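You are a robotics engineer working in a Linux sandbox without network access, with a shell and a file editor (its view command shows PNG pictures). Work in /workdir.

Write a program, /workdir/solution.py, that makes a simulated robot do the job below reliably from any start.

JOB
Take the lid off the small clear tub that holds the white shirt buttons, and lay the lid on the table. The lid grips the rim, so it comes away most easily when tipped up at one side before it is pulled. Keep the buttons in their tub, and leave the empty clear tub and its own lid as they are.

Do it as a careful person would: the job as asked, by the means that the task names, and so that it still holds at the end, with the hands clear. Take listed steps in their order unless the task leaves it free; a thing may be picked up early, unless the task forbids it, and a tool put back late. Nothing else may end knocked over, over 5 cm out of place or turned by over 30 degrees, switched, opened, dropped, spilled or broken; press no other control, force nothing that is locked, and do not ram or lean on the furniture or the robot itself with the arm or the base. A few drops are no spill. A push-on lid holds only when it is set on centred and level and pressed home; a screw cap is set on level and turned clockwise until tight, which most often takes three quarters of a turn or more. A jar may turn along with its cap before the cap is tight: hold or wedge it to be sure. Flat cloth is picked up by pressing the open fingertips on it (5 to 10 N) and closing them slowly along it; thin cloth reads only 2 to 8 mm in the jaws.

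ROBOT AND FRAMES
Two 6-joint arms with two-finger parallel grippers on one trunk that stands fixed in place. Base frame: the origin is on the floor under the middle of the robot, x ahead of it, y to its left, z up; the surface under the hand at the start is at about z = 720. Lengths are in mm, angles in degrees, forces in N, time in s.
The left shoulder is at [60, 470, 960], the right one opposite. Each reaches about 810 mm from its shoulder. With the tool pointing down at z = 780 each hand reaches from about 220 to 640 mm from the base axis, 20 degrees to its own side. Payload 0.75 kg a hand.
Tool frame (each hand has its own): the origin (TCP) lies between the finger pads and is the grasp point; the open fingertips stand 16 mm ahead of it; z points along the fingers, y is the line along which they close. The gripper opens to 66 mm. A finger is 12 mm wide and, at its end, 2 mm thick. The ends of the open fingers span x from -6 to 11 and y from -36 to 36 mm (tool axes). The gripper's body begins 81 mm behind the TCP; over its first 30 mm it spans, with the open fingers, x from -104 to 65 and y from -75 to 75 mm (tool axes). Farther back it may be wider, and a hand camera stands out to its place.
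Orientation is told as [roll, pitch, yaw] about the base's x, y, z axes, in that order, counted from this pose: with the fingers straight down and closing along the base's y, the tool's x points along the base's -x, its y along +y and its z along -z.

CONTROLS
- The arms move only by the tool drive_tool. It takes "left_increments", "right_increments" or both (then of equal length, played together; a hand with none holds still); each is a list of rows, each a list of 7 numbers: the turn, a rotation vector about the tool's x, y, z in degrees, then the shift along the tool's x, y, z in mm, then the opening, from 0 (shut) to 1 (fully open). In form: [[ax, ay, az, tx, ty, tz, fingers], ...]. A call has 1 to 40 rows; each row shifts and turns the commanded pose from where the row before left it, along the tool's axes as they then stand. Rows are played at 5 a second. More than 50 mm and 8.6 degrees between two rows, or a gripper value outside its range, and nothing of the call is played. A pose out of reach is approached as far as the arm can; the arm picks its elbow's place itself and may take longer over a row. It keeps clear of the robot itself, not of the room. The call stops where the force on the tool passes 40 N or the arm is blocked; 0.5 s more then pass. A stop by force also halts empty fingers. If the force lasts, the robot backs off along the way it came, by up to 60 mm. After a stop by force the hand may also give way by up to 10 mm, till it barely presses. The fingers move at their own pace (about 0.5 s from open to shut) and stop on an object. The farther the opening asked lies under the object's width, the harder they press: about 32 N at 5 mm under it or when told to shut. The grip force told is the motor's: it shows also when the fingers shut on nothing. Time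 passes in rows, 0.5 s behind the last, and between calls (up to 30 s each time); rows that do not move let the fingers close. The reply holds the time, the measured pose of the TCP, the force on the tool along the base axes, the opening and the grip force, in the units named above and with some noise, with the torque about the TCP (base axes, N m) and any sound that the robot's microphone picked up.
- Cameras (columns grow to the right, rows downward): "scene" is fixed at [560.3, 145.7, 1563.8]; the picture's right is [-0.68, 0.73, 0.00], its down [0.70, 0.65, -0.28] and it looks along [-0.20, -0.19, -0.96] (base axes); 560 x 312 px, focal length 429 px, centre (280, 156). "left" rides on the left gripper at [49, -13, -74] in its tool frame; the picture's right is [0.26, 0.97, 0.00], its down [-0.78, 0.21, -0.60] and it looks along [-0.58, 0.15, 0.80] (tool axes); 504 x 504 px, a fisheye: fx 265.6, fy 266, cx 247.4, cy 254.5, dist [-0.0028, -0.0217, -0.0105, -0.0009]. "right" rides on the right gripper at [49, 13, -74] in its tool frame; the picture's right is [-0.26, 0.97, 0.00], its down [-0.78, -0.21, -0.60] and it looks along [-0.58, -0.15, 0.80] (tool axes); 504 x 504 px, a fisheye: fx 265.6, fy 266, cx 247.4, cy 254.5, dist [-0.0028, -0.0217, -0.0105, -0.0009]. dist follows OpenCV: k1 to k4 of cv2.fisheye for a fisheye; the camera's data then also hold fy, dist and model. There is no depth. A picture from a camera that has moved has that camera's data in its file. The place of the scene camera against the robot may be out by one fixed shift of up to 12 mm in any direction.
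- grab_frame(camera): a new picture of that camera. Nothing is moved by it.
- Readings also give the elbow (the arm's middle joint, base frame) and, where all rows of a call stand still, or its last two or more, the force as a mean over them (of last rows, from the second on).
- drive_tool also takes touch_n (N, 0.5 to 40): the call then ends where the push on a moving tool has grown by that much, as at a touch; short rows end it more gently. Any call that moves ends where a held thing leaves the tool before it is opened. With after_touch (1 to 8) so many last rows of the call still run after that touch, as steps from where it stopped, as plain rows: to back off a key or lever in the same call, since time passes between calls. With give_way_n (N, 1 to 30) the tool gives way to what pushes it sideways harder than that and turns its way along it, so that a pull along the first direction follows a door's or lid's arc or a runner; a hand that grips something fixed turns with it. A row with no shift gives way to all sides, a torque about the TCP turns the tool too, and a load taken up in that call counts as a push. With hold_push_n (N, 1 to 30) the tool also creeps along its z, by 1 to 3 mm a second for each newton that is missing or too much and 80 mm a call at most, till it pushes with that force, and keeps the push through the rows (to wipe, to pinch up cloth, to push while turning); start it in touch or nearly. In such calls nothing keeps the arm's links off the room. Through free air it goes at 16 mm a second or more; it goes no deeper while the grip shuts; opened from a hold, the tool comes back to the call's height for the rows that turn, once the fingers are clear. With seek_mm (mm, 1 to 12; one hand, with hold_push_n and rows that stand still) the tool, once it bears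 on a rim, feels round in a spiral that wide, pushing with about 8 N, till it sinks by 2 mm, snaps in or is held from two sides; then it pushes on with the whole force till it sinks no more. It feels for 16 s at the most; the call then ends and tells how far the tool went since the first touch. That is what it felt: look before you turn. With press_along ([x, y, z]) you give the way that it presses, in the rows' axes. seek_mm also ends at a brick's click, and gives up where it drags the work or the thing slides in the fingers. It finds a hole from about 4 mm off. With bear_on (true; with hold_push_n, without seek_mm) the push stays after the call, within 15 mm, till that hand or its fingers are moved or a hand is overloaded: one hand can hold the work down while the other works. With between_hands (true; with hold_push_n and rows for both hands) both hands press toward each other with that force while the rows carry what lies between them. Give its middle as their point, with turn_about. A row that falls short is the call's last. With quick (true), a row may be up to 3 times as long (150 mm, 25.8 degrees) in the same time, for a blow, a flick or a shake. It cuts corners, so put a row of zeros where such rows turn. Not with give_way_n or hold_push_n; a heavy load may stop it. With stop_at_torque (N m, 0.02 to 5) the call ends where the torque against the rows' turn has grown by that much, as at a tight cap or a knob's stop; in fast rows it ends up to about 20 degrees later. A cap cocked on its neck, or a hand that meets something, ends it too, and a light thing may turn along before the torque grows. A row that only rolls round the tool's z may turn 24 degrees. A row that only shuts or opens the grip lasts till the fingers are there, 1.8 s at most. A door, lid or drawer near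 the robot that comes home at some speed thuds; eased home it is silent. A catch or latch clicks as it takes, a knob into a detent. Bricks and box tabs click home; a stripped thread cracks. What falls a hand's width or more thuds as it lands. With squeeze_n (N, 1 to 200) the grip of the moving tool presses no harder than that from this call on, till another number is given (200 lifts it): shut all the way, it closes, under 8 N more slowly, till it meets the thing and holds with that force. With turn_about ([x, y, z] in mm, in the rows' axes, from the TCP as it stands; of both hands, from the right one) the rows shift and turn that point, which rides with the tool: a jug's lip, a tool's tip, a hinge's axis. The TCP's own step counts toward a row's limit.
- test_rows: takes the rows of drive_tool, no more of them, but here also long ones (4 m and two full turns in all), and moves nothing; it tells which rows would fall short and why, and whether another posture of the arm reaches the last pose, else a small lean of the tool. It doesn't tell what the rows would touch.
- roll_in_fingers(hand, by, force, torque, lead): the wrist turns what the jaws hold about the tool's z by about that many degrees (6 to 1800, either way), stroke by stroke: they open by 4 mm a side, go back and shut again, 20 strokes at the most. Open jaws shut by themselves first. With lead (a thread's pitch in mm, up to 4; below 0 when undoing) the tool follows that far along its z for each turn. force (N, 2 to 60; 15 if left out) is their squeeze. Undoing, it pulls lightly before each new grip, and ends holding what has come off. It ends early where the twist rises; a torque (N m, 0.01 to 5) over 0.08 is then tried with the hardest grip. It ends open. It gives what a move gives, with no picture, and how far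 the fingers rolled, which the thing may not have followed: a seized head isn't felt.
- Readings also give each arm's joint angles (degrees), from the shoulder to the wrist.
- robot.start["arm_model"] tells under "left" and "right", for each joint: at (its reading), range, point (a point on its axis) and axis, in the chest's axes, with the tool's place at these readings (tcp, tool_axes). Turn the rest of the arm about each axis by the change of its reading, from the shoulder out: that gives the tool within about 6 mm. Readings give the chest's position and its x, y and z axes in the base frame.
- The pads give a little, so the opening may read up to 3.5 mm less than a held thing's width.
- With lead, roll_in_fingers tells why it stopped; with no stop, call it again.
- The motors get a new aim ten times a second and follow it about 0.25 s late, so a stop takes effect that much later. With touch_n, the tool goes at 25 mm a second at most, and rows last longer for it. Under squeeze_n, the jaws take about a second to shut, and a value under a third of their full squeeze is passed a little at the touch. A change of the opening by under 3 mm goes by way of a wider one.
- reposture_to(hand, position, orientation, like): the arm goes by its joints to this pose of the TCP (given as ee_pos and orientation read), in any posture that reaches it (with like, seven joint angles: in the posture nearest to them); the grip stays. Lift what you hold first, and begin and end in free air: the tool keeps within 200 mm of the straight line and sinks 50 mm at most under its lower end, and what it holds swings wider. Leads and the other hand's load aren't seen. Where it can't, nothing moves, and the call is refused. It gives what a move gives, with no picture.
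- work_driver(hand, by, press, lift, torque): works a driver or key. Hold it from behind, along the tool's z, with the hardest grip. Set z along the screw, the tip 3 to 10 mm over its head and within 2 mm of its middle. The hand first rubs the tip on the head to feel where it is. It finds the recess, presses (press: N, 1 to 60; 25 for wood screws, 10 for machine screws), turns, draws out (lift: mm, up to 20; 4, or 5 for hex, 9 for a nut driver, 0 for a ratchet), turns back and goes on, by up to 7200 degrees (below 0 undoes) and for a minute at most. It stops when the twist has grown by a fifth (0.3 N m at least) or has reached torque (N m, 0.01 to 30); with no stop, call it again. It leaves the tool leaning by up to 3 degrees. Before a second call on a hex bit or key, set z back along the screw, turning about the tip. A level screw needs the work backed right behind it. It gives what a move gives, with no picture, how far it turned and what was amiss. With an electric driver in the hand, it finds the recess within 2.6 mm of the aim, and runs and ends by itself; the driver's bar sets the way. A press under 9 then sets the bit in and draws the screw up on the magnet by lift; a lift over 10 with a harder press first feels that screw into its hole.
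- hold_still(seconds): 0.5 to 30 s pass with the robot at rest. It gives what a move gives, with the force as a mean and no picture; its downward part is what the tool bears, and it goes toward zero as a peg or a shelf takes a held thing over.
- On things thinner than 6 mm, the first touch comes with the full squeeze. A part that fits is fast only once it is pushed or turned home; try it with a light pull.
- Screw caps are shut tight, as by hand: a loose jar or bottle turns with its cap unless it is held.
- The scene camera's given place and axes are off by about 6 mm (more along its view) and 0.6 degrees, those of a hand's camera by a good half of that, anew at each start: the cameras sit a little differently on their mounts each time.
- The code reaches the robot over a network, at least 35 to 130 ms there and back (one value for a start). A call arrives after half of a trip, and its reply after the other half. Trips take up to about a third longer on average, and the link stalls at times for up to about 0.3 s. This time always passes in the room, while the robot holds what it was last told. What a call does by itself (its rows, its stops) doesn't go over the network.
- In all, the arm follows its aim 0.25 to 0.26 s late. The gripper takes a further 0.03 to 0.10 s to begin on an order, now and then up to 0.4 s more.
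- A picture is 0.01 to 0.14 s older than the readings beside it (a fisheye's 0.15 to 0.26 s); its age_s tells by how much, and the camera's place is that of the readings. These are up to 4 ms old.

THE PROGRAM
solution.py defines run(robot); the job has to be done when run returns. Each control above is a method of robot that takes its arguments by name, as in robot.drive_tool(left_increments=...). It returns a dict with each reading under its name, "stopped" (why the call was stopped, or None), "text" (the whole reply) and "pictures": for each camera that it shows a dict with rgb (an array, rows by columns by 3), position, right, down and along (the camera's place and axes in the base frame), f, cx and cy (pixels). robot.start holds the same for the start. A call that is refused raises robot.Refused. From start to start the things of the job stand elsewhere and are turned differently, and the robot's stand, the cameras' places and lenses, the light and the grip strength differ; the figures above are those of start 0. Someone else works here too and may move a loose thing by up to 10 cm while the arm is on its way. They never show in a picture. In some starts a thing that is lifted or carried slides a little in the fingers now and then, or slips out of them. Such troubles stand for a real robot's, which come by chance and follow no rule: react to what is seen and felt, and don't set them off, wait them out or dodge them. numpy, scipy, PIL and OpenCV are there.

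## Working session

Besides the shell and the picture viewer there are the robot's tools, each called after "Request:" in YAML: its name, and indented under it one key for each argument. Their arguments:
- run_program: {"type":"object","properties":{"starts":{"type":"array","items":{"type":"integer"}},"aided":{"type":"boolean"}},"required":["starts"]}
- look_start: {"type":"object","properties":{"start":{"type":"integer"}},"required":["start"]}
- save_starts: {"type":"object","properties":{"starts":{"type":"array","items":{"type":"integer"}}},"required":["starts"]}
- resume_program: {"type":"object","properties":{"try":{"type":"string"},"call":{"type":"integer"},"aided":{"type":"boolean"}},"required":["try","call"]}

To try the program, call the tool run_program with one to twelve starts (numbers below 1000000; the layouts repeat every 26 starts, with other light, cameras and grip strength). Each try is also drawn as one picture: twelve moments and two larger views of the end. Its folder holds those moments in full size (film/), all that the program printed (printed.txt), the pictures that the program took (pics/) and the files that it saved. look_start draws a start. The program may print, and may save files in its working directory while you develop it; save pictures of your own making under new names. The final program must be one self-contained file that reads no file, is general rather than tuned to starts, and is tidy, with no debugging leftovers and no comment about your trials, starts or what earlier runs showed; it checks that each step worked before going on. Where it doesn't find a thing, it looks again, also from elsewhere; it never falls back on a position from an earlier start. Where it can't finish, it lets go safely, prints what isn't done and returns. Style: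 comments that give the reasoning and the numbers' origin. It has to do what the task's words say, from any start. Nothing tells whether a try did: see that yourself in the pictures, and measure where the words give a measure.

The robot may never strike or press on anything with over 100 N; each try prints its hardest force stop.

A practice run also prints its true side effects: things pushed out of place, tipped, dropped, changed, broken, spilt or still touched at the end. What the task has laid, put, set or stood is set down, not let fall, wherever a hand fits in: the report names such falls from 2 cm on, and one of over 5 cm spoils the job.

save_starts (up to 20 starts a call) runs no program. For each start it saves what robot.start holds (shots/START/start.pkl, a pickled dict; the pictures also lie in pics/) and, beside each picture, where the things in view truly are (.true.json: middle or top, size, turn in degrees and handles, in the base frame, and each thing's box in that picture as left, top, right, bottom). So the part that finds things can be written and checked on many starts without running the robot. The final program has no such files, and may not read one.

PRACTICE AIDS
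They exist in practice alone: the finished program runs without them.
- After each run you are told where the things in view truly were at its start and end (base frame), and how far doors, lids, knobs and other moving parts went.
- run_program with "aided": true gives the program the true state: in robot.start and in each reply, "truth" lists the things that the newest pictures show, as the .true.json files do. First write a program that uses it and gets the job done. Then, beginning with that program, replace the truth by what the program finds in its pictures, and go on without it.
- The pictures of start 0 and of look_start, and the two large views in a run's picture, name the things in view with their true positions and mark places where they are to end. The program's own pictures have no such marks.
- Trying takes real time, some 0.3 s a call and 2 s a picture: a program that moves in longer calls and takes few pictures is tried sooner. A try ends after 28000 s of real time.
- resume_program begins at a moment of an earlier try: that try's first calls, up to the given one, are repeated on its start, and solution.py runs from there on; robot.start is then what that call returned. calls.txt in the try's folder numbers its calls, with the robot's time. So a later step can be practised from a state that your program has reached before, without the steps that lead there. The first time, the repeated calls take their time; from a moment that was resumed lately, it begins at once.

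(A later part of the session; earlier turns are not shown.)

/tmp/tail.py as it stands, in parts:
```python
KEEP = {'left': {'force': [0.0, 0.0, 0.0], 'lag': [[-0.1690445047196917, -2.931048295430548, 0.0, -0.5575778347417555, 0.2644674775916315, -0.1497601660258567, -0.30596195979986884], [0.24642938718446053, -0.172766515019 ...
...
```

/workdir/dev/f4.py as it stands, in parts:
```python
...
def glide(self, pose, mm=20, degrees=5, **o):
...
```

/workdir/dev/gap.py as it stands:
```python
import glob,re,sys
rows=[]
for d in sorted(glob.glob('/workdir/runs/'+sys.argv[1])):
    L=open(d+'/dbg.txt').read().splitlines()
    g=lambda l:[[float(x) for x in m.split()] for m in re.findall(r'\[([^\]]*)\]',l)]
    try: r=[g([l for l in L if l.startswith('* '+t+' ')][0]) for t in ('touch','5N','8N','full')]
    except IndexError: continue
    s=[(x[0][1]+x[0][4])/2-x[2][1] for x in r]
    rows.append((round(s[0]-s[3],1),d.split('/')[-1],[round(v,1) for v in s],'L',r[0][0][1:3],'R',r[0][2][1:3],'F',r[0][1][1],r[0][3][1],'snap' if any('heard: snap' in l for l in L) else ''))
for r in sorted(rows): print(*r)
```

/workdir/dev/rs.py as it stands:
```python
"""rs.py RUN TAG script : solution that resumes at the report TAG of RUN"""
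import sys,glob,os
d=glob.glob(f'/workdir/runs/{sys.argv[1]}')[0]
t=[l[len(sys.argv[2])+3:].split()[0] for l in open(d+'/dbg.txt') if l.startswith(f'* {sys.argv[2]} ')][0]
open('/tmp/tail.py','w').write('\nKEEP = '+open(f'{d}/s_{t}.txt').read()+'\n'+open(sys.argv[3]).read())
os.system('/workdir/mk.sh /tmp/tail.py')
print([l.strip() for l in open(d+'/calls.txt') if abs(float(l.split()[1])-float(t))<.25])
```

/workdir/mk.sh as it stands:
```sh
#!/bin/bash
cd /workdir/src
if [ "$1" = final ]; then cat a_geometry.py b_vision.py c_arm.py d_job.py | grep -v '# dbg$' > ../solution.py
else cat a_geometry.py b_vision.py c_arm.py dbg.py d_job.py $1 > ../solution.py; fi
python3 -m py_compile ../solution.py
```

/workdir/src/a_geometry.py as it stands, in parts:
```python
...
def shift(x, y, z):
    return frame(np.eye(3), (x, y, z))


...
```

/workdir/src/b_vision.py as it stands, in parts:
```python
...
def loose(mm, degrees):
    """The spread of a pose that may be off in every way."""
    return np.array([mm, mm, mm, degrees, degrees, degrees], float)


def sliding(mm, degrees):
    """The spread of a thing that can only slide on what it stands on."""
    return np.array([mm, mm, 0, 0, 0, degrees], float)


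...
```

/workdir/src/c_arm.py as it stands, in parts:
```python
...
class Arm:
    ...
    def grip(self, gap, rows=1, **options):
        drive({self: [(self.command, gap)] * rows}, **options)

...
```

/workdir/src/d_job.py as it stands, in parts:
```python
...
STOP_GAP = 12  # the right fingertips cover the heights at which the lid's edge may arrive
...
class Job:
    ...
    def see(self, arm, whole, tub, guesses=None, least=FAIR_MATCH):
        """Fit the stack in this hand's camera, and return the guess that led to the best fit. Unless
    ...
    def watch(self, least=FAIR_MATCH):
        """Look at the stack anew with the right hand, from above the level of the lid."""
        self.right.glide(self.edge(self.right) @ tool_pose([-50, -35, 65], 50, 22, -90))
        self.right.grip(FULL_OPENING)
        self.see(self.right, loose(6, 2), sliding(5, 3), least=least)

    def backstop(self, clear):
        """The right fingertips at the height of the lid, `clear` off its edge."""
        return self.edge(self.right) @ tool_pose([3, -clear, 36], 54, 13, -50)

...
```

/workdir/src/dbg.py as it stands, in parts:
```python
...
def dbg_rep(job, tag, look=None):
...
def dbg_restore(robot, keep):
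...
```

View /workdir/pics/a.png

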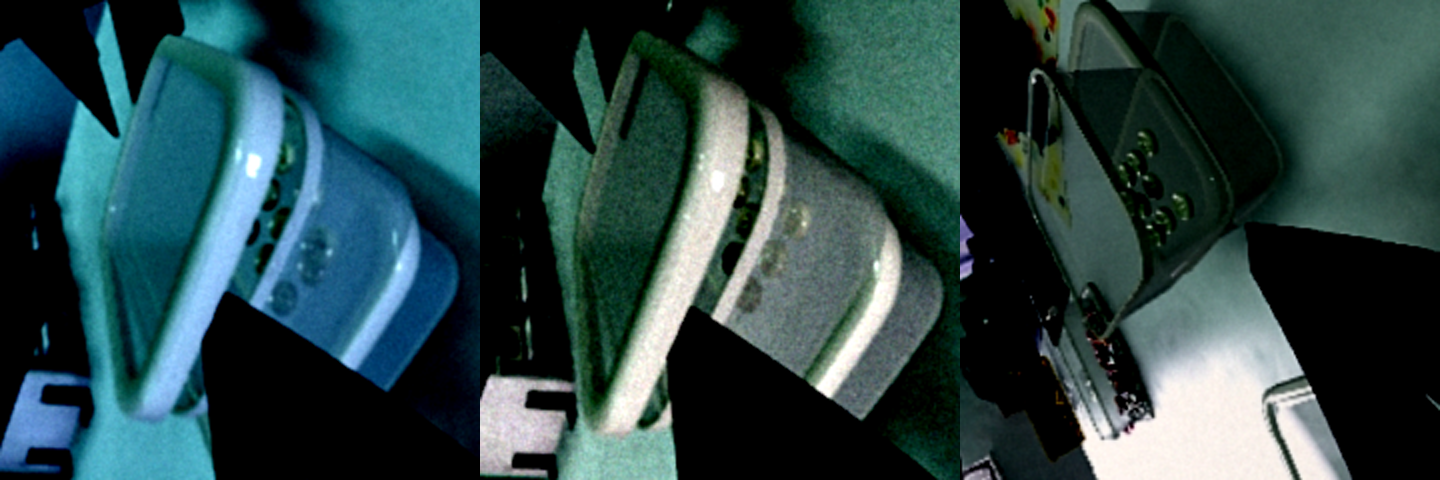

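Request:
run_program:
  starts: [130,151,153,160]
  aided: true

```text
start 130: the program ran to its end; ended at 402 s after 247 calls; force stops 0; side effects: none; picture: runs/043_start130/film.png
truly, at the start (base frame, mm): shirt button tub middle [560.0, 79.0, 782.0], turned 0.0 degrees; white table top [570.0, 165.0, 720.0], turned -90.0 degrees; shirt button tub lid middle [560.0, 79.0, 801.0], turned 0.0 degrees; scale middle [383.0, -260.0, 729.0], turned -87.0 degrees; sorting tub lid middle [590.0, 80.0, 758.0], turned -90.0 degrees; scale tare button middle [300.0, -319.0, 739.0], slid to -0.0 (shut 0.0, open 2.0); sorting tub middle [590.0, 80.0, 740.0], turned -90.0 degrees; 15 mm domed button middle [486.0, 411.0, 727.0], turned -26.0 degrees; 15 mm domed button middle [499.0, 412.0, 729.0], turned 84.0 degrees; 12.5 mm button middle [508.0, 415.0, 730.0], turned -54.0 degrees; 15 mm button middle [498.0, 424.0, 730.0], turned 48.0 degrees; 12.5 mm domed button middle [540.0, 405.0, 734.0], turned -161.0 degrees; 12.5 mm button middle [520.0, 416.0, 728.0], turned -97.0 degrees; 15 mm flower button middle [515.0, 426.0, 730.0], turned 102.0 degrees; 15 mm domed button middle [547.0, 408.0, 732.0], turned 43.0 degrees; 15 mm flower button middle [531.0, 423.0, 731.0], turned -61.0 degrees
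truly, at the end (base frame, mm): shirt button tub middle [560.0, 67.0, 782.0], turned 3.0 degrees; white table top [570.0, 165.0, 720.0], turned -90.0 degrees; shirt button tub lid middle [560.0, 67.0, 802.0], turned 1.0 degrees; 11 mm shirt button middle [545.0, 80.0, 766.0], turned -1.0 degrees; 11 mm shirt button middle [547.0, 66.0, 766.0], turned -3.0 degrees; 11 mm shirt button middle [560.0, 79.0, 766.0], turned 55.0 degrees; 11 mm shirt button middle [546.0, 47.0, 766.0], turned -2.0 degrees; 11 mm shirt button middle [561.0, 62.0, 766.0], turned 60.0 degrees; 11 mm shirt button middle [576.0, 77.0, 766.0], turned 88.0 degrees; 11 mm shirt button middle [559.0, 48.0, 766.0], turned 77.0 degrees; 11 mm shirt button middle [574.0, 62.0, 766.0], turned 43.0 degrees; scale middle [383.0, -260.0, 729.0], turned -87.0 degrees; sorting tub lid middle [590.0, 80.0, 758.0], turned -90.0 degrees; 11 mm shirt button middle [574.0, 45.0, 766.0], turned 44.0 degrees; scale tare button middle [300.0, -319.0, 739.0], slid to -0.0 (shut 0.0, open 2.0); sorting tub middle [590.0, 80.0, 740.0], turned -90.0 degrees
truly, parts that move: scale tare button slides from 0 (shut) to 2 (open) mm: -0 at the start, -0 to -0 on the way, -0 at the end

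start 151: the program ran to its end; ended at 434 s after 258 calls; force stops 0; side effects: none; picture: runs/043_start151/film.png
truly, at the start (base frame, mm): shirt button tub middle [560.0, 79.0, 782.0], turned 0.0 degrees; white table top [570.0, 165.0, 720.0], turned -90.0 degrees; scale tare button middle [487.0, -201.0, 739.0], slid to -0.0 (shut 0.0, open 2.0); thread spool middle [420.0, -291.0, 741.0], turned -90.0 degrees; shirt button tub lid middle [560.0, 79.0, 801.0], turned 0.0 degrees; 15 mm domed button middle [486.0, 411.0, 727.0], turned -26.0 degrees; 12.5 mm flower button middle [506.0, 403.0, 730.0], turned 52.0 degrees; thread spool middle [435.0, -351.0, 741.0], turned -90.0 degrees; scale middle [570.0, -141.0, 729.0], turned -87.0 degrees; 15 mm flower button middle [496.0, 410.0, 726.0], turned 81.0 degrees; 15 mm domed button middle [499.0, 412.0, 729.0], turned 84.0 degrees; 12.5 mm button middle [508.0, 415.0, 730.0], turned -54.0 degrees; 15 mm button middle [498.0, 424.0, 730.0], turned 48.0 degrees; 12.5 mm button middle [512.0, 404.0, 726.0], turned 176.0 degrees; 10 mm button middle [486.0, 430.0, 728.0], turned -159.0 degrees; 10 mm button middle [526.0, 405.0, 731.0], turned -140.0 degrees
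truly, at the end (base frame, mm): shirt button tub middle [562.0, 71.0, 782.0], turned -2.0 degrees; white table top [570.0, 165.0, 720.0], turned -90.0 degrees; scale tare button middle [487.0, -201.0, 739.0], slid to -0.0 (shut 0.0, open 2.0); thread spool middle [420.0, -291.0, 741.0], turned -90.0 degrees; shirt button tub lid middle [555.0, 92.0, 812.0], turned 24.0 degrees; thread spool middle [435.0, -351.0, 741.0], turned -90.0 degrees; scale middle [570.0, -141.0, 729.0], turned -87.0 degrees; 15 mm domed button middle [486.0, 411.0, 727.0], turned -26.0 degrees; 12.5 mm flower button middle [506.0, 403.0, 730.0], turned 52.0 degrees; 11 mm shirt button middle [546.0, 81.0, 766.0], turned -6.0 degrees; 15 mm domed button middle [499.0, 412.0, 729.0], turned 84.0 degrees; 11 mm shirt button middle [544.0, 48.0, 766.0], turned -6.0 degrees; 12.5 mm button middle [508.0, 415.0, 730.0], turned -54.0 degrees; 15 mm button middle [498.0, 424.0, 730.0], turned 48.0 degrees; 12.5 mm button middle [512.0, 404.0, 726.0], turned 176.0 degrees; 10 mm button middle [526.0, 405.0, 731.0], turned -140.0 degrees
truly, parts that move: scale tare button slides from 0 (shut) to 2 (open) mm: -0 at the start, -0 to -0 on the way, -0 at the end

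start 153: the program ran to its end; ended at 398 s after 254 calls; force stops 0; side effects: none; picture: runs/043_start153/film.png
truly, at the start (base frame, mm): shirt button tub middle [560.0, 79.0, 782.0], turned 0.0 degrees; white table top [570.0, 165.0, 720.0], turned -90.0 degrees; 12.5 mm flower button middle [505.0, 403.0, 730.0], turned 52.0 degrees; 15 mm domed button middle [485.0, 411.0, 727.0], turned -26.0 degrees; 15 mm domed button middle [499.0, 413.0, 729.0], turned 84.0 degrees; 15 mm flower button middle [495.0, 410.0, 726.0], turned 81.0 degrees; 12.5 mm button middle [508.0, 415.0, 730.0], turned -53.0 degrees; 10 mm button middle [526.0, 405.0, 731.0], turned -140.0 degrees; 15 mm button middle [498.0, 424.0, 730.0], turned 48.0 degrees; 12.5 mm domed button middle [540.0, 405.0, 734.0], turned -161.0 degrees; 10 mm button middle [486.0, 430.0, 728.0], turned -159.0 degrees; 15 mm flower button middle [515.0, 426.0, 730.0], turned 102.0 degrees; 12.5 mm button middle [520.0, 416.0, 728.0], turned -97.0 degrees; 15 mm flower button middle [531.0, 423.0, 731.0], turned -61.0 degrees; 15 mm domed button middle [547.0, 408.0, 732.0], turned 43.0 degrees; mixed button tub middle [543.0, 433.0, 745.0], turned -93.0 degrees
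truly, at the end (base frame, mm): shirt button tub middle [563.0, 77.0, 782.0], turned 5.0 degrees; white table top [570.0, 165.0, 720.0], turned -90.0 degrees; 12.5 mm flower button middle [505.0, 403.0, 730.0], turned 52.0 degrees; 15 mm domed button middle [485.0, 411.0, 727.0], turned -26.0 degrees; 15 mm domed button middle [499.0, 413.0, 729.0], turned 84.0 degrees; 15 mm flower button middle [495.0, 410.0, 726.0], turned 81.0 degrees; 12.5 mm button middle [508.0, 415.0, 730.0], turned -53.0 degrees; 10 mm button middle [526.0, 405.0, 731.0], turned -140.0 degrees; 15 mm button middle [498.0, 424.0, 730.0], turned 48.0 degrees; 12.5 mm button middle [512.0, 405.0, 726.0], turned 176.0 degrees; 12.5 mm domed button middle [540.0, 405.0, 734.0], turned -161.0 degrees; 10 mm button middle [486.0, 430.0, 728.0], turned -159.0 degrees; 12.5 mm button middle [535.0, 403.0, 729.0], turned 42.0 degrees; 15 mm flower button middle [515.0, 426.0, 730.0], turned 102.0 degrees; 12.5 mm button middle [524.0, 407.0, 726.0], turned 144.0 degrees; 12.5 mm button middle [520.0, 416.0, 728.0], turned -97.0 degrees
truly, parts that move: scale tare button slides from 0 (shut) to 2 (open) mm: -0 at the start, -0 to -0 on the way, -0 at the end; third left notions cabinet drawer slides from 0 (shut) to 125 (open) mm: 0 at the start, 0 to 0 on the way, 0 at the end

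start 160: the program ran to its end; ended at 388 s after 228 calls; force stops 0; side effects: none; picture: runs/043_start160/film.png
truly, at the start (base frame, mm): shirt button tub middle [560.0, 79.0, 782.0], turned 0.0 degrees; white table top [570.0, 165.0, 720.0], turned -90.0 degrees; 12.5 mm flower button middle [506.0, 403.0, 730.0], turned 52.0 degrees; 15 mm domed button middle [486.0, 411.0, 727.0], turned -26.0 degrees; 15 mm domed button middle [499.0, 412.0, 729.0], turned 84.0 degrees; 12.5 mm button middle [508.0, 415.0, 730.0], turned -54.0 degrees; 12.5 mm domed button middle [540.0, 405.0, 734.0], turned -161.0 degrees; 15 mm button middle [498.0, 424.0, 730.0], turned 48.0 degrees; 12.5 mm button middle [520.0, 416.0, 728.0], turned -97.0 degrees; 15 mm domed button middle [547.0, 408.0, 732.0], turned 43.0 degrees; 10 mm button middle [486.0, 430.0, 728.0], turned -159.0 degrees; 15 mm flower button middle [515.0, 426.0, 730.0], turned 102.0 degrees; 15 mm flower button middle [561.0, 402.0, 732.0], turned -62.0 degrees; 15 mm flower button middle [531.0, 423.0, 731.0], turned -61.0 degrees; 15 mm button middle [560.0, 402.0, 729.0], turned -164.0 degrees; mixed button tub middle [543.0, 433.0, 745.0], turned -93.0 degrees
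truly, at the end (base frame, mm): shirt button tub middle [561.0, 70.0, 782.0], turned -3.0 degrees; white table top [570.0, 165.0, 720.0], turned -90.0 degrees; 15 mm domed button middle [547.0, 408.0, 732.0], turned 43.0 degrees; 15 mm flower button middle [531.0, 423.0, 731.0], turned -61.0 degrees; mixed button tub middle [543.0, 433.0, 745.0], turned -93.0 degrees; scale middle [425.0, -260.0, 729.0], turned -87.0 degrees; 15 mm button middle [586.0, 401.0, 729.0], turned 178.0 degrees; 15 mm button middle [542.0, 452.0, 732.0], turned -117.0 degrees; 15 mm flower button middle [555.0, 446.0, 732.0], turned 149.0 degrees; mixed button tub lid middle [547.0, 437.0, 723.0], turned -93.0 degrees; 15 mm button middle [598.0, 406.0, 729.0], turned 77.0 degrees; 15 mm domed button middle [574.0, 435.0, 730.0], turned -84.0 degrees; 15 mm flower button middle [592.0, 422.0, 730.0], turned -152.0 degrees; 12.5 mm button middle [568.0, 452.0, 731.0], turned -24.0 degrees; 15 mm flower button middle [558.0, 462.0, 732.0], turned 6.0 degrees; scale tare button middle [342.0, -319.0, 739.0], slid to -0.0 (shut 0.0, open 2.0)
truly, parts that move: scale tare button slides from 0 (shut) to 2 (open) mm: -0 at the start, -0 to -0 on the way, -0 at the end
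```

```bash
cd /workdir && grep '! rise\|Setback: [^t]\|Setback: th\|snap' runs/043*/dbg.txt | sed 's/runs.043_//; s/.dbg.txt//'; python3 dev/gap.py '04[0-3]*'
```

```text
start130:! rise 0 48:0/5 53:0/8 58:0/10 61:0/12 65:0/14 69:0/16 73:0/0
start130:! rise 2.5 49:0/6 56:0/9 59:0/11 63:0/13 67:0/15 69:0/16 73:0/19 76:0/20
start130:! rise 0 50:0/7 56:0/10 61:0/12 65:0/15 69:0/16 72:0/0
start130:! rise 2.5 48:3/6 54:0/9 59:0/11 63:0/13 66:0/15 71:0/17 75:0/19 78:0/0
start151:! rise 0 49:0/7 56:0/12 59:0/14 64:0/19 68:0/22 72:0/27 75:0/38 77:0/51
start151:! rise 2.5 49:0/53 54:0/55 58:0/56 62:0/57 66:0/59 69:0/61 73:0/61 74:0/61
start151:! rise 0 48:11/58 54:13/59 58:15/61 62:16/60 66:16/59 70:0/64 74:0/66 76:0/67
start151:! rise 2.5 49:13/61 55:16/65 59:19/67 62:19/67 66:19/65 70:21/64 74:0/67 76:0/68
start153:! rise 0 52:0/8 58:0/11 61:0/13 64:0/14 68:0/3 72:0/3 75:0/3
start153:! rise 2.5 46:5/6 51:6/10 56:0/11 60:0/13 64:0/16 68:0/18 72:0/20 75:0/22
start153:! rise 0 50:0/3 55:0/3 59:0/3 63:0/3 67:0/3 72:0/3 75:0/3 76:0/3
start153:! rise 2.5 50:0/3 55:0/3 60:0/3 63:0/3 66:0/3 71:0/3 75:0/3 76:0/3
start160:! rise 0 49:0/7 55:0/10 59:0/12 63:0/14 66:0/16 70:0/0
start160:! rise 2.5 56:11/11 62:1/14 65:0/16 68:0/18 73:0/21 77:0/23
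start160:! rise 0 47:0/6 53:0/9 56:0/11 61:0/13 65:0/15 68:0/5 72:0/2
start160:! rise 2.5 48:0/0
5.8 040_start150 [107.7, 104.4, 102.9, 101.9] L [53.2, 18.2] R [-54.6, 16.8] F -2.0 1.0 
6.0 042_start153 [108.9, 106.4, 103.8, 103.0] L [53.4, 16.0] R [-55.5, 17.0] F -1.0 2.0 
6.1 040_start151 [109.1, 106.3, 104.5, 102.9] L [53.7, 16.1] R [-55.4, 17.5] F 1.0 4.0 
7.3 043_start153 [108.5, 104.1, 102.4, 101.2] L [53.9, 16.8] R [-54.5, 17.8] F 0.0 -0.0 
7.8 042_start160 [108.5, 105.3, 102.2, 100.8] L [53.4, 18.3] R [-55.0, 18.5] F -0.0 -4.0 
7.9 042_start151 [108.9, 105.1, 102.4, 101.0] L [53.6, 17.8] R [-55.3, 18.2] F 0.0 3.0 
8.0 040_start152 [108.2, 105.2, 102.2, 100.3] L [54.4, 17.8] R [-53.8, 16.8] F 1.0 -1.0 snap
8.9 043_start151 [109.7, 104.3, 102.5, 100.8] L [54.8, 13.6] R [-54.9, 18.6] F 0.0 2.0 
9.9 043_start130 [110.8, 104.0, 102.3, 100.9] L [55.4, 16.7] R [-55.6, 16.9] F -1.0 3.0 
10.0 041_start150 [108.3, 102.8, 100.0, 98.3] L [54.8, 17.9] R [-53.5, 19.7] F -0.0 2.0 
12.1 041_start152 [110.2, 104.4, 100.0, 98.1] L [55.8, 18.5] R [-54.4, 15.0] F -1.0 -1.0 snap
12.5 043_start160 [108.7, 100.8, 97.8, 96.2] L [54.5, 15.4] R [-54.1, 19.4] F -2.0 -7.0 
13.9 042_start130 [110.6, 102.7, 98.6, 96.7] L [55.8, 16.3] R [-54.9, 20.1] F 2.0 -0.0 
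```

```bash
cd /workdir && sed -i "s/{sys.argv\[2\]} ')\]\[0\]/{sys.argv[2]} ')][int((sys.argv+['0'])[4])]/" dev/rs.py && grep -A0 'T: tub\|^\* nudged\|^\* blocked\|rise' runs/043_start153/dbg.txt | sed 's/ L \[.*//; s/| S .*//' | tail -16; grep -B3 '^\* nudged' runs/043_start153/dbg.txt | grep fit | sed 's/.*lid/lid/' | tail -4
cat > dev/g3.py <<'E'
def run(robot):
    job = dbg_restore(robot, KEEP); self = job
    left, right = self.left, self.right
    dbg_rep(self, 'start', right)
    right.glide(shift(0, 0, -7) @ self.backstop(16), mm=3)
    for c, z in ((8, -3), (4, 4), (1.5, 9), (0, 12)):
        right.glide(shift(0, 0, z) @ self.backstop(c), mm=2, learn=False)
        dbg_rep(self, f"c{c}", right)
    right.glide(self.backstop(1.5), mm=2, learn=False)
    dbg_rep(self, "down", right)
    right.glide(self.backstop(14), mm=3)
    dbg_rep(self, "back", right)
E
python3 dev/rs.py 043_start153 blocked dev/g3.py 2
```

```text
--
* nudged 256.7
      T: tub 564 83 782 y4 t0 | lid 562 79 804 y8 t4 
* blocked 260.7
--
! rise 0 50:0/3 55:0/3 59:0/3 63:0/3 67:0/3 72:0/3 75:0/3 76:0/3
--
      T: tub 564 78 782 y5 t0 | lid 563 71 803 y9 t3 
--
* nudged 344.4
      T: tub 562 87 782 y4 t0 | lid 561 81 803 y9 t3 
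* blocked 348.7
--
      T: tub 562 87 782 y4 t0 | lid 561 81 804 y9 t3 
--
! rise 2.5 50:0/3 55:0/3 60:0/3 63:0/3 66:0/3 71:0/3 75:0/3 76:0/3
lid (-0.3 -4.9 39.5; 1.4 0.3 -1.5)
lid (-2.4 -6.5 40.9; 1.5 -3.3 1.3)
lid (-2.7 -7.0 41.4; 1.4 -3.0 2.7)
lid (-1.1 -6.2 41.5; 1.1 -2.4 2.5)
['160 260.7 s drive_tool']
```

Request:
resume_program:
  try: "043_start153"
  call: 160
  aided: true

```text
start 153: the program ran to its end; ended at 274 s after 14 calls; force stops 0; side effects: none; picture: runs/044_start153/film.png
truly, at the start (base frame, mm): shirt button tub middle [560.0, 79.0, 782.0], turned 0.0 degrees; white table top [570.0, 165.0, 720.0], turned -90.0 degrees; 12.5 mm flower button middle [505.0, 403.0, 730.0], turned 52.0 degrees; 15 mm domed button middle [485.0, 411.0, 727.0], turned -26.0 degrees; 15 mm domed button middle [499.0, 413.0, 729.0], turned 84.0 degrees; 15 mm flower button middle [495.0, 410.0, 726.0], turned 81.0 degrees; 12.5 mm button middle [508.0, 415.0, 730.0], turned -53.0 degrees; 10 mm button middle [526.0, 405.0, 731.0], turned -140.0 degrees; 15 mm button middle [498.0, 424.0, 730.0], turned 48.0 degrees; 12.5 mm domed button middle [540.0, 405.0, 734.0], turned -161.0 degrees; 10 mm button middle [486.0, 430.0, 728.0], turned -159.0 degrees; 15 mm flower button middle [515.0, 426.0, 730.0], turned 102.0 degrees; 12.5 mm button middle [520.0, 416.0, 728.0], turned -97.0 degrees; 15 mm flower button middle [531.0, 423.0, 731.0], turned -61.0 degrees; 15 mm domed button middle [547.0, 408.0, 732.0], turned 43.0 degrees; mixed button tub middle [543.0, 433.0, 745.0], turned -93.0 degrees
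truly, at the end (base frame, mm): shirt button tub middle [564.0, 84.0, 782.0], turned 4.0 degrees; white table top [570.0, 165.0, 720.0], turned -90.0 degrees; 11 mm shirt button middle [561.0, 54.0, 766.0], turned 81.0 degrees; 11 mm shirt button middle [576.0, 54.0, 766.0], turned 49.0 degrees; 11 mm shirt button middle [549.0, 54.0, 766.0], turned 3.0 degrees; 11 mm shirt button middle [563.0, 69.0, 766.0], turned 63.0 degrees; 11 mm shirt button middle [549.0, 70.0, 766.0], turned 0.0 degrees; 11 mm shirt button middle [577.0, 71.0, 766.0], turned 46.0 degrees; shirt button tub lid middle [563.0, 81.0, 804.0], turned 7.0 degrees; 11 mm shirt button middle [576.0, 83.0, 766.0], turned 90.0 degrees; 11 mm shirt button middle [561.0, 84.0, 766.0], turned 59.0 degrees; sorting tub lid middle [590.0, 80.0, 758.0], turned -90.0 degrees; 11 mm shirt button middle [548.0, 86.0, 766.0], turned 2.0 degrees; sorting tub middle [590.0, 80.0, 740.0], turned -90.0 degrees; 15 mm flower button middle [561.0, 402.0, 732.0], turned -62.0 degrees; 15 mm button middle [586.0, 401.0, 729.0], turned 178.0 degrees
```

```bash
cd /workdir && sed 's/ L \[.* R / R /; s/| S .*//' runs/044*/dbg.txt | cut -c1-100; python3 dev/rs.py 035_start150 blocked dev/g3.py 1
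```

```text
* start 260.7 R [ -4.5 -67.8  35.6   2.7 -70.6  44.2] F [-3. -1. -1.] g 11.6 0.1
      T: tub 564 83 782 y4 t0 | lid 562 79 804 y8 t4 
* c8 264.4 R [ -4.7 -61.7  29.8   2.5 -64.5  38.4] F [-9. -8.  6.] g 11.6 0.0
* c4 266.6 R [ -5.2 -56.5  36.2   2.1 -59.2  44.9] F [  3.   2. -10.] g 11.6 0.0
* c1.5 268.5 R [ -3.7 -55.4  40.7   3.6 -58.2  49.3] F [-2. -3. -7.] g 11.6 0.1
* c0 270.3 R [ -2.6 -53.4  44.3   4.6 -56.2  52.9] F [  5.   3. -10.] g 11.6 0.0
      T: tub 564 84 782 y4 t0 | lid 562 81 804 y8 t4 
* down 272.3 R [ -3.  -56.6  35.2   4.2 -59.4  43.8] F [-12.  -8.   9.] g 11.6 0.0
      T: tub 564 84 782 y4 t0 | lid 563 81 804 y7 t3 
* back 274.1 R [ -3.1 -66.8  33.6   4.1 -69.5  42.3] F [ 14.  12. -13.] g 11.6 0.0
['132 235.9 s drive_tool']
```

```bash
cd /workdir && cat > dev/g3.py <<'E'
def run(robot):
    job = dbg_restore(robot, KEEP); self = job
    left, right = self.left, self.right
    self.watch()
    right.glide(self.backstop(25), mm=10)
    self.see(right, loose(4, 1.5), sliding(1.5, 1))
    right.grip(STOP_GAP)
    right.glide(shift(0, 0, -16) @ self.backstop(22), mm=3)
    for c, z in ((4, -16), (4, -6), (4, 2), (4, 8), (0, 10), (-4, 10), (-6, 10)):
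        right.glide(shift(0, 0, z) @ self.backstop(c), mm=2, learn=False)
        dbg_rep(self, f"c{c} {z}", right)
    right.glide(shift(0, 0, 8) @ self.backstop(14), mm=20, learn=False)
    dbg_rep(self, "back", right)
E
python3 dev/rs.py 035_start150 blocked dev/g3.py 1
```

```text
['132 235.9 s drive_tool']
```

Request:
resume_program:
  try: "035_start150"
  call: 132
  aided: true

```text
start 150: the program ran to its end; ended at 263 s after 23 calls; force stops 0; side effects: none; picture: runs/045_start150/film.png
truly, at the start (base frame, mm): shirt button tub middle [560.0, 29.0, 782.0], turned 0.0 degrees; white table top [570.0, 115.0, 720.0], turned -90.0 degrees; shirt button tub lid middle [560.0, 29.0, 801.0], turned 0.0 degrees; 11 mm shirt button middle [557.0, 14.0, 766.0], turned 74.0 degrees; 12.5 mm flower button middle [505.0, 353.0, 730.0], turned 52.0 degrees; scale middle [489.0, -310.0, 729.0], turned -87.0 degrees; 15 mm domed button middle [485.0, 361.0, 727.0], turned -26.0 degrees; 15 mm flower button middle [495.0, 360.0, 726.0], turned 81.0 degrees; 15 mm domed button middle [499.0, 363.0, 729.0], turned 84.0 degrees; 12.5 mm button middle [512.0, 355.0, 726.0], turned 176.0 degrees; 12.5 mm button middle [508.0, 365.0, 730.0], turned -53.0 degrees; 10 mm button middle [526.0, 355.0, 731.0], turned -140.0 degrees; 15 mm button middle [498.0, 374.0, 730.0], turned 48.0 degrees; 10 mm button middle [486.0, 380.0, 728.0], turned -159.0 degrees; 12.5 mm domed button middle [540.0, 355.0, 734.0], turned -161.0 degrees; 12.5 mm button middle [524.0, 357.0, 726.0], turned 144.0 degrees
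truly, at the end (base frame, mm): shirt button tub middle [560.0, 36.0, 782.0], turned 0.0 degrees; white table top [570.0, 115.0, 720.0], turned -90.0 degrees; 11 mm shirt button middle [566.0, 53.0, 766.0], turned 51.0 degrees; 11 mm shirt button middle [552.0, 52.0, 766.0], turned -5.0 degrees; shirt button tub lid middle [556.0, 28.0, 803.0], turned 1.0 degrees; 11 mm shirt button middle [553.0, 38.0, 766.0], turned -7.0 degrees; 11 mm shirt button middle [550.0, 19.0, 766.0], turned -3.0 degrees; 11 mm shirt button middle [578.0, 35.0, 766.0], turned 42.0 degrees; 11 mm shirt button middle [564.0, 20.0, 766.0], turned 75.0 degrees; 11 mm shirt button middle [577.0, 18.0, 766.0], turned 42.0 degrees; sorting tub lid middle [590.0, 30.0, 758.0], turned -90.0 degrees; sorting tub middle [590.0, 30.0, 740.0], turned -90.0 degrees; 15 mm domed button middle [499.0, 363.0, 729.0], turned 84.0 degrees; 15 mm domed button middle [485.0, 361.0, 727.0], turned -26.0 degrees; mixed button tub middle [543.0, 383.0, 745.0], turned -93.0 degrees; 15 mm button middle [498.0, 374.0, 730.0], turned 48.0 degrees
truly, parts that move: scale tare button slides from 0 (shut) to 2 (open) mm: -0 at the start, -0 to -0 on the way, -0 at the end
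```

```bash
cd /workdir && sed 's/ L \[.* R / R /; s/| S .*//; s/ in lo.*lid/ lid/' runs/045*/dbg.txt | cut -c1-100
```

```text
fit1 q0.38 (559.4 28.1 761.8; 2.7 3.9 -3.2) lid (-4.2 -8.2 40.8; -0.6 -3.3 2.2)
      T: tub 559 26 782 y-1 t0 | lid 555 18 803 y1 t4 
fit2 q0.40 (560.5 27.3 764.2; 2.8 4.1 -2.3) lid (-4.5 -7.6 40.4; -0.4 -3.7 3.8)
* c4 -16 250.7 R [ -4.2 -58.2  19.3   3.3 -61.   28.3] F [-13. -10.   9.] g 12.0 0.1
* c4 -6 252.7 R [ -4.4 -58.1  25.8   3.1 -60.9  34.8] F [ 12.   8. -13.] g 12.0 0.0
      T: tub 559 26 782 y-1 t0 | lid 556 18 804 y2 t4 
* c4 2 254.9 R [ -4.7 -58.8  34.4   2.8 -61.7  43.3] F [ 12.   9. -13.] g 12.0 0.1
      T: tub 559 26 782 y-1 t0 | lid 556 19 807 y2 t6 
* c4 8 256.9 R [ -6.8 -57.3  39.4   0.7 -60.1  48.3] F [ 12.   7. -12.] g 12.0 0.1
      T: tub 559 27 782 y-2 t0 | lid 556 20 809 y1 t9 
* c0 10 258.7 R [ -5.6 -52.2  44.6   1.9 -55.   53.5] F [-3. -3. -6.] g 12.0 0.0
      T: tub 560 31 782 y-1 t0 | lid 557 25 812 y2 t12 
* c-4 10 260.1 R [ -6.2 -48.9  44.4   1.3 -51.7  53.4] F [-13. -11.   8.] g 12.0 0.1
      T: tub 560 34 782 y0 t0 | lid 556 28 812 y2 t11 
* c-6 10 261.5 R [ -5.5 -46.4  44.2   2.  -49.3  53.2] F [-12.  -9.   9.] g 12.0 0.0
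      T: tub 560 36 782 y0 t0 | lid 557 30 812 y2 t11 
* back 262.9 R [ -4.5 -67.8  40.3   3.  -70.7  49.2] F [ 13.  11. -13.] g 12.0 0.1
      T: tub 560 36 782 y0 t0 | lid 556 28 803 y1 t4 
```

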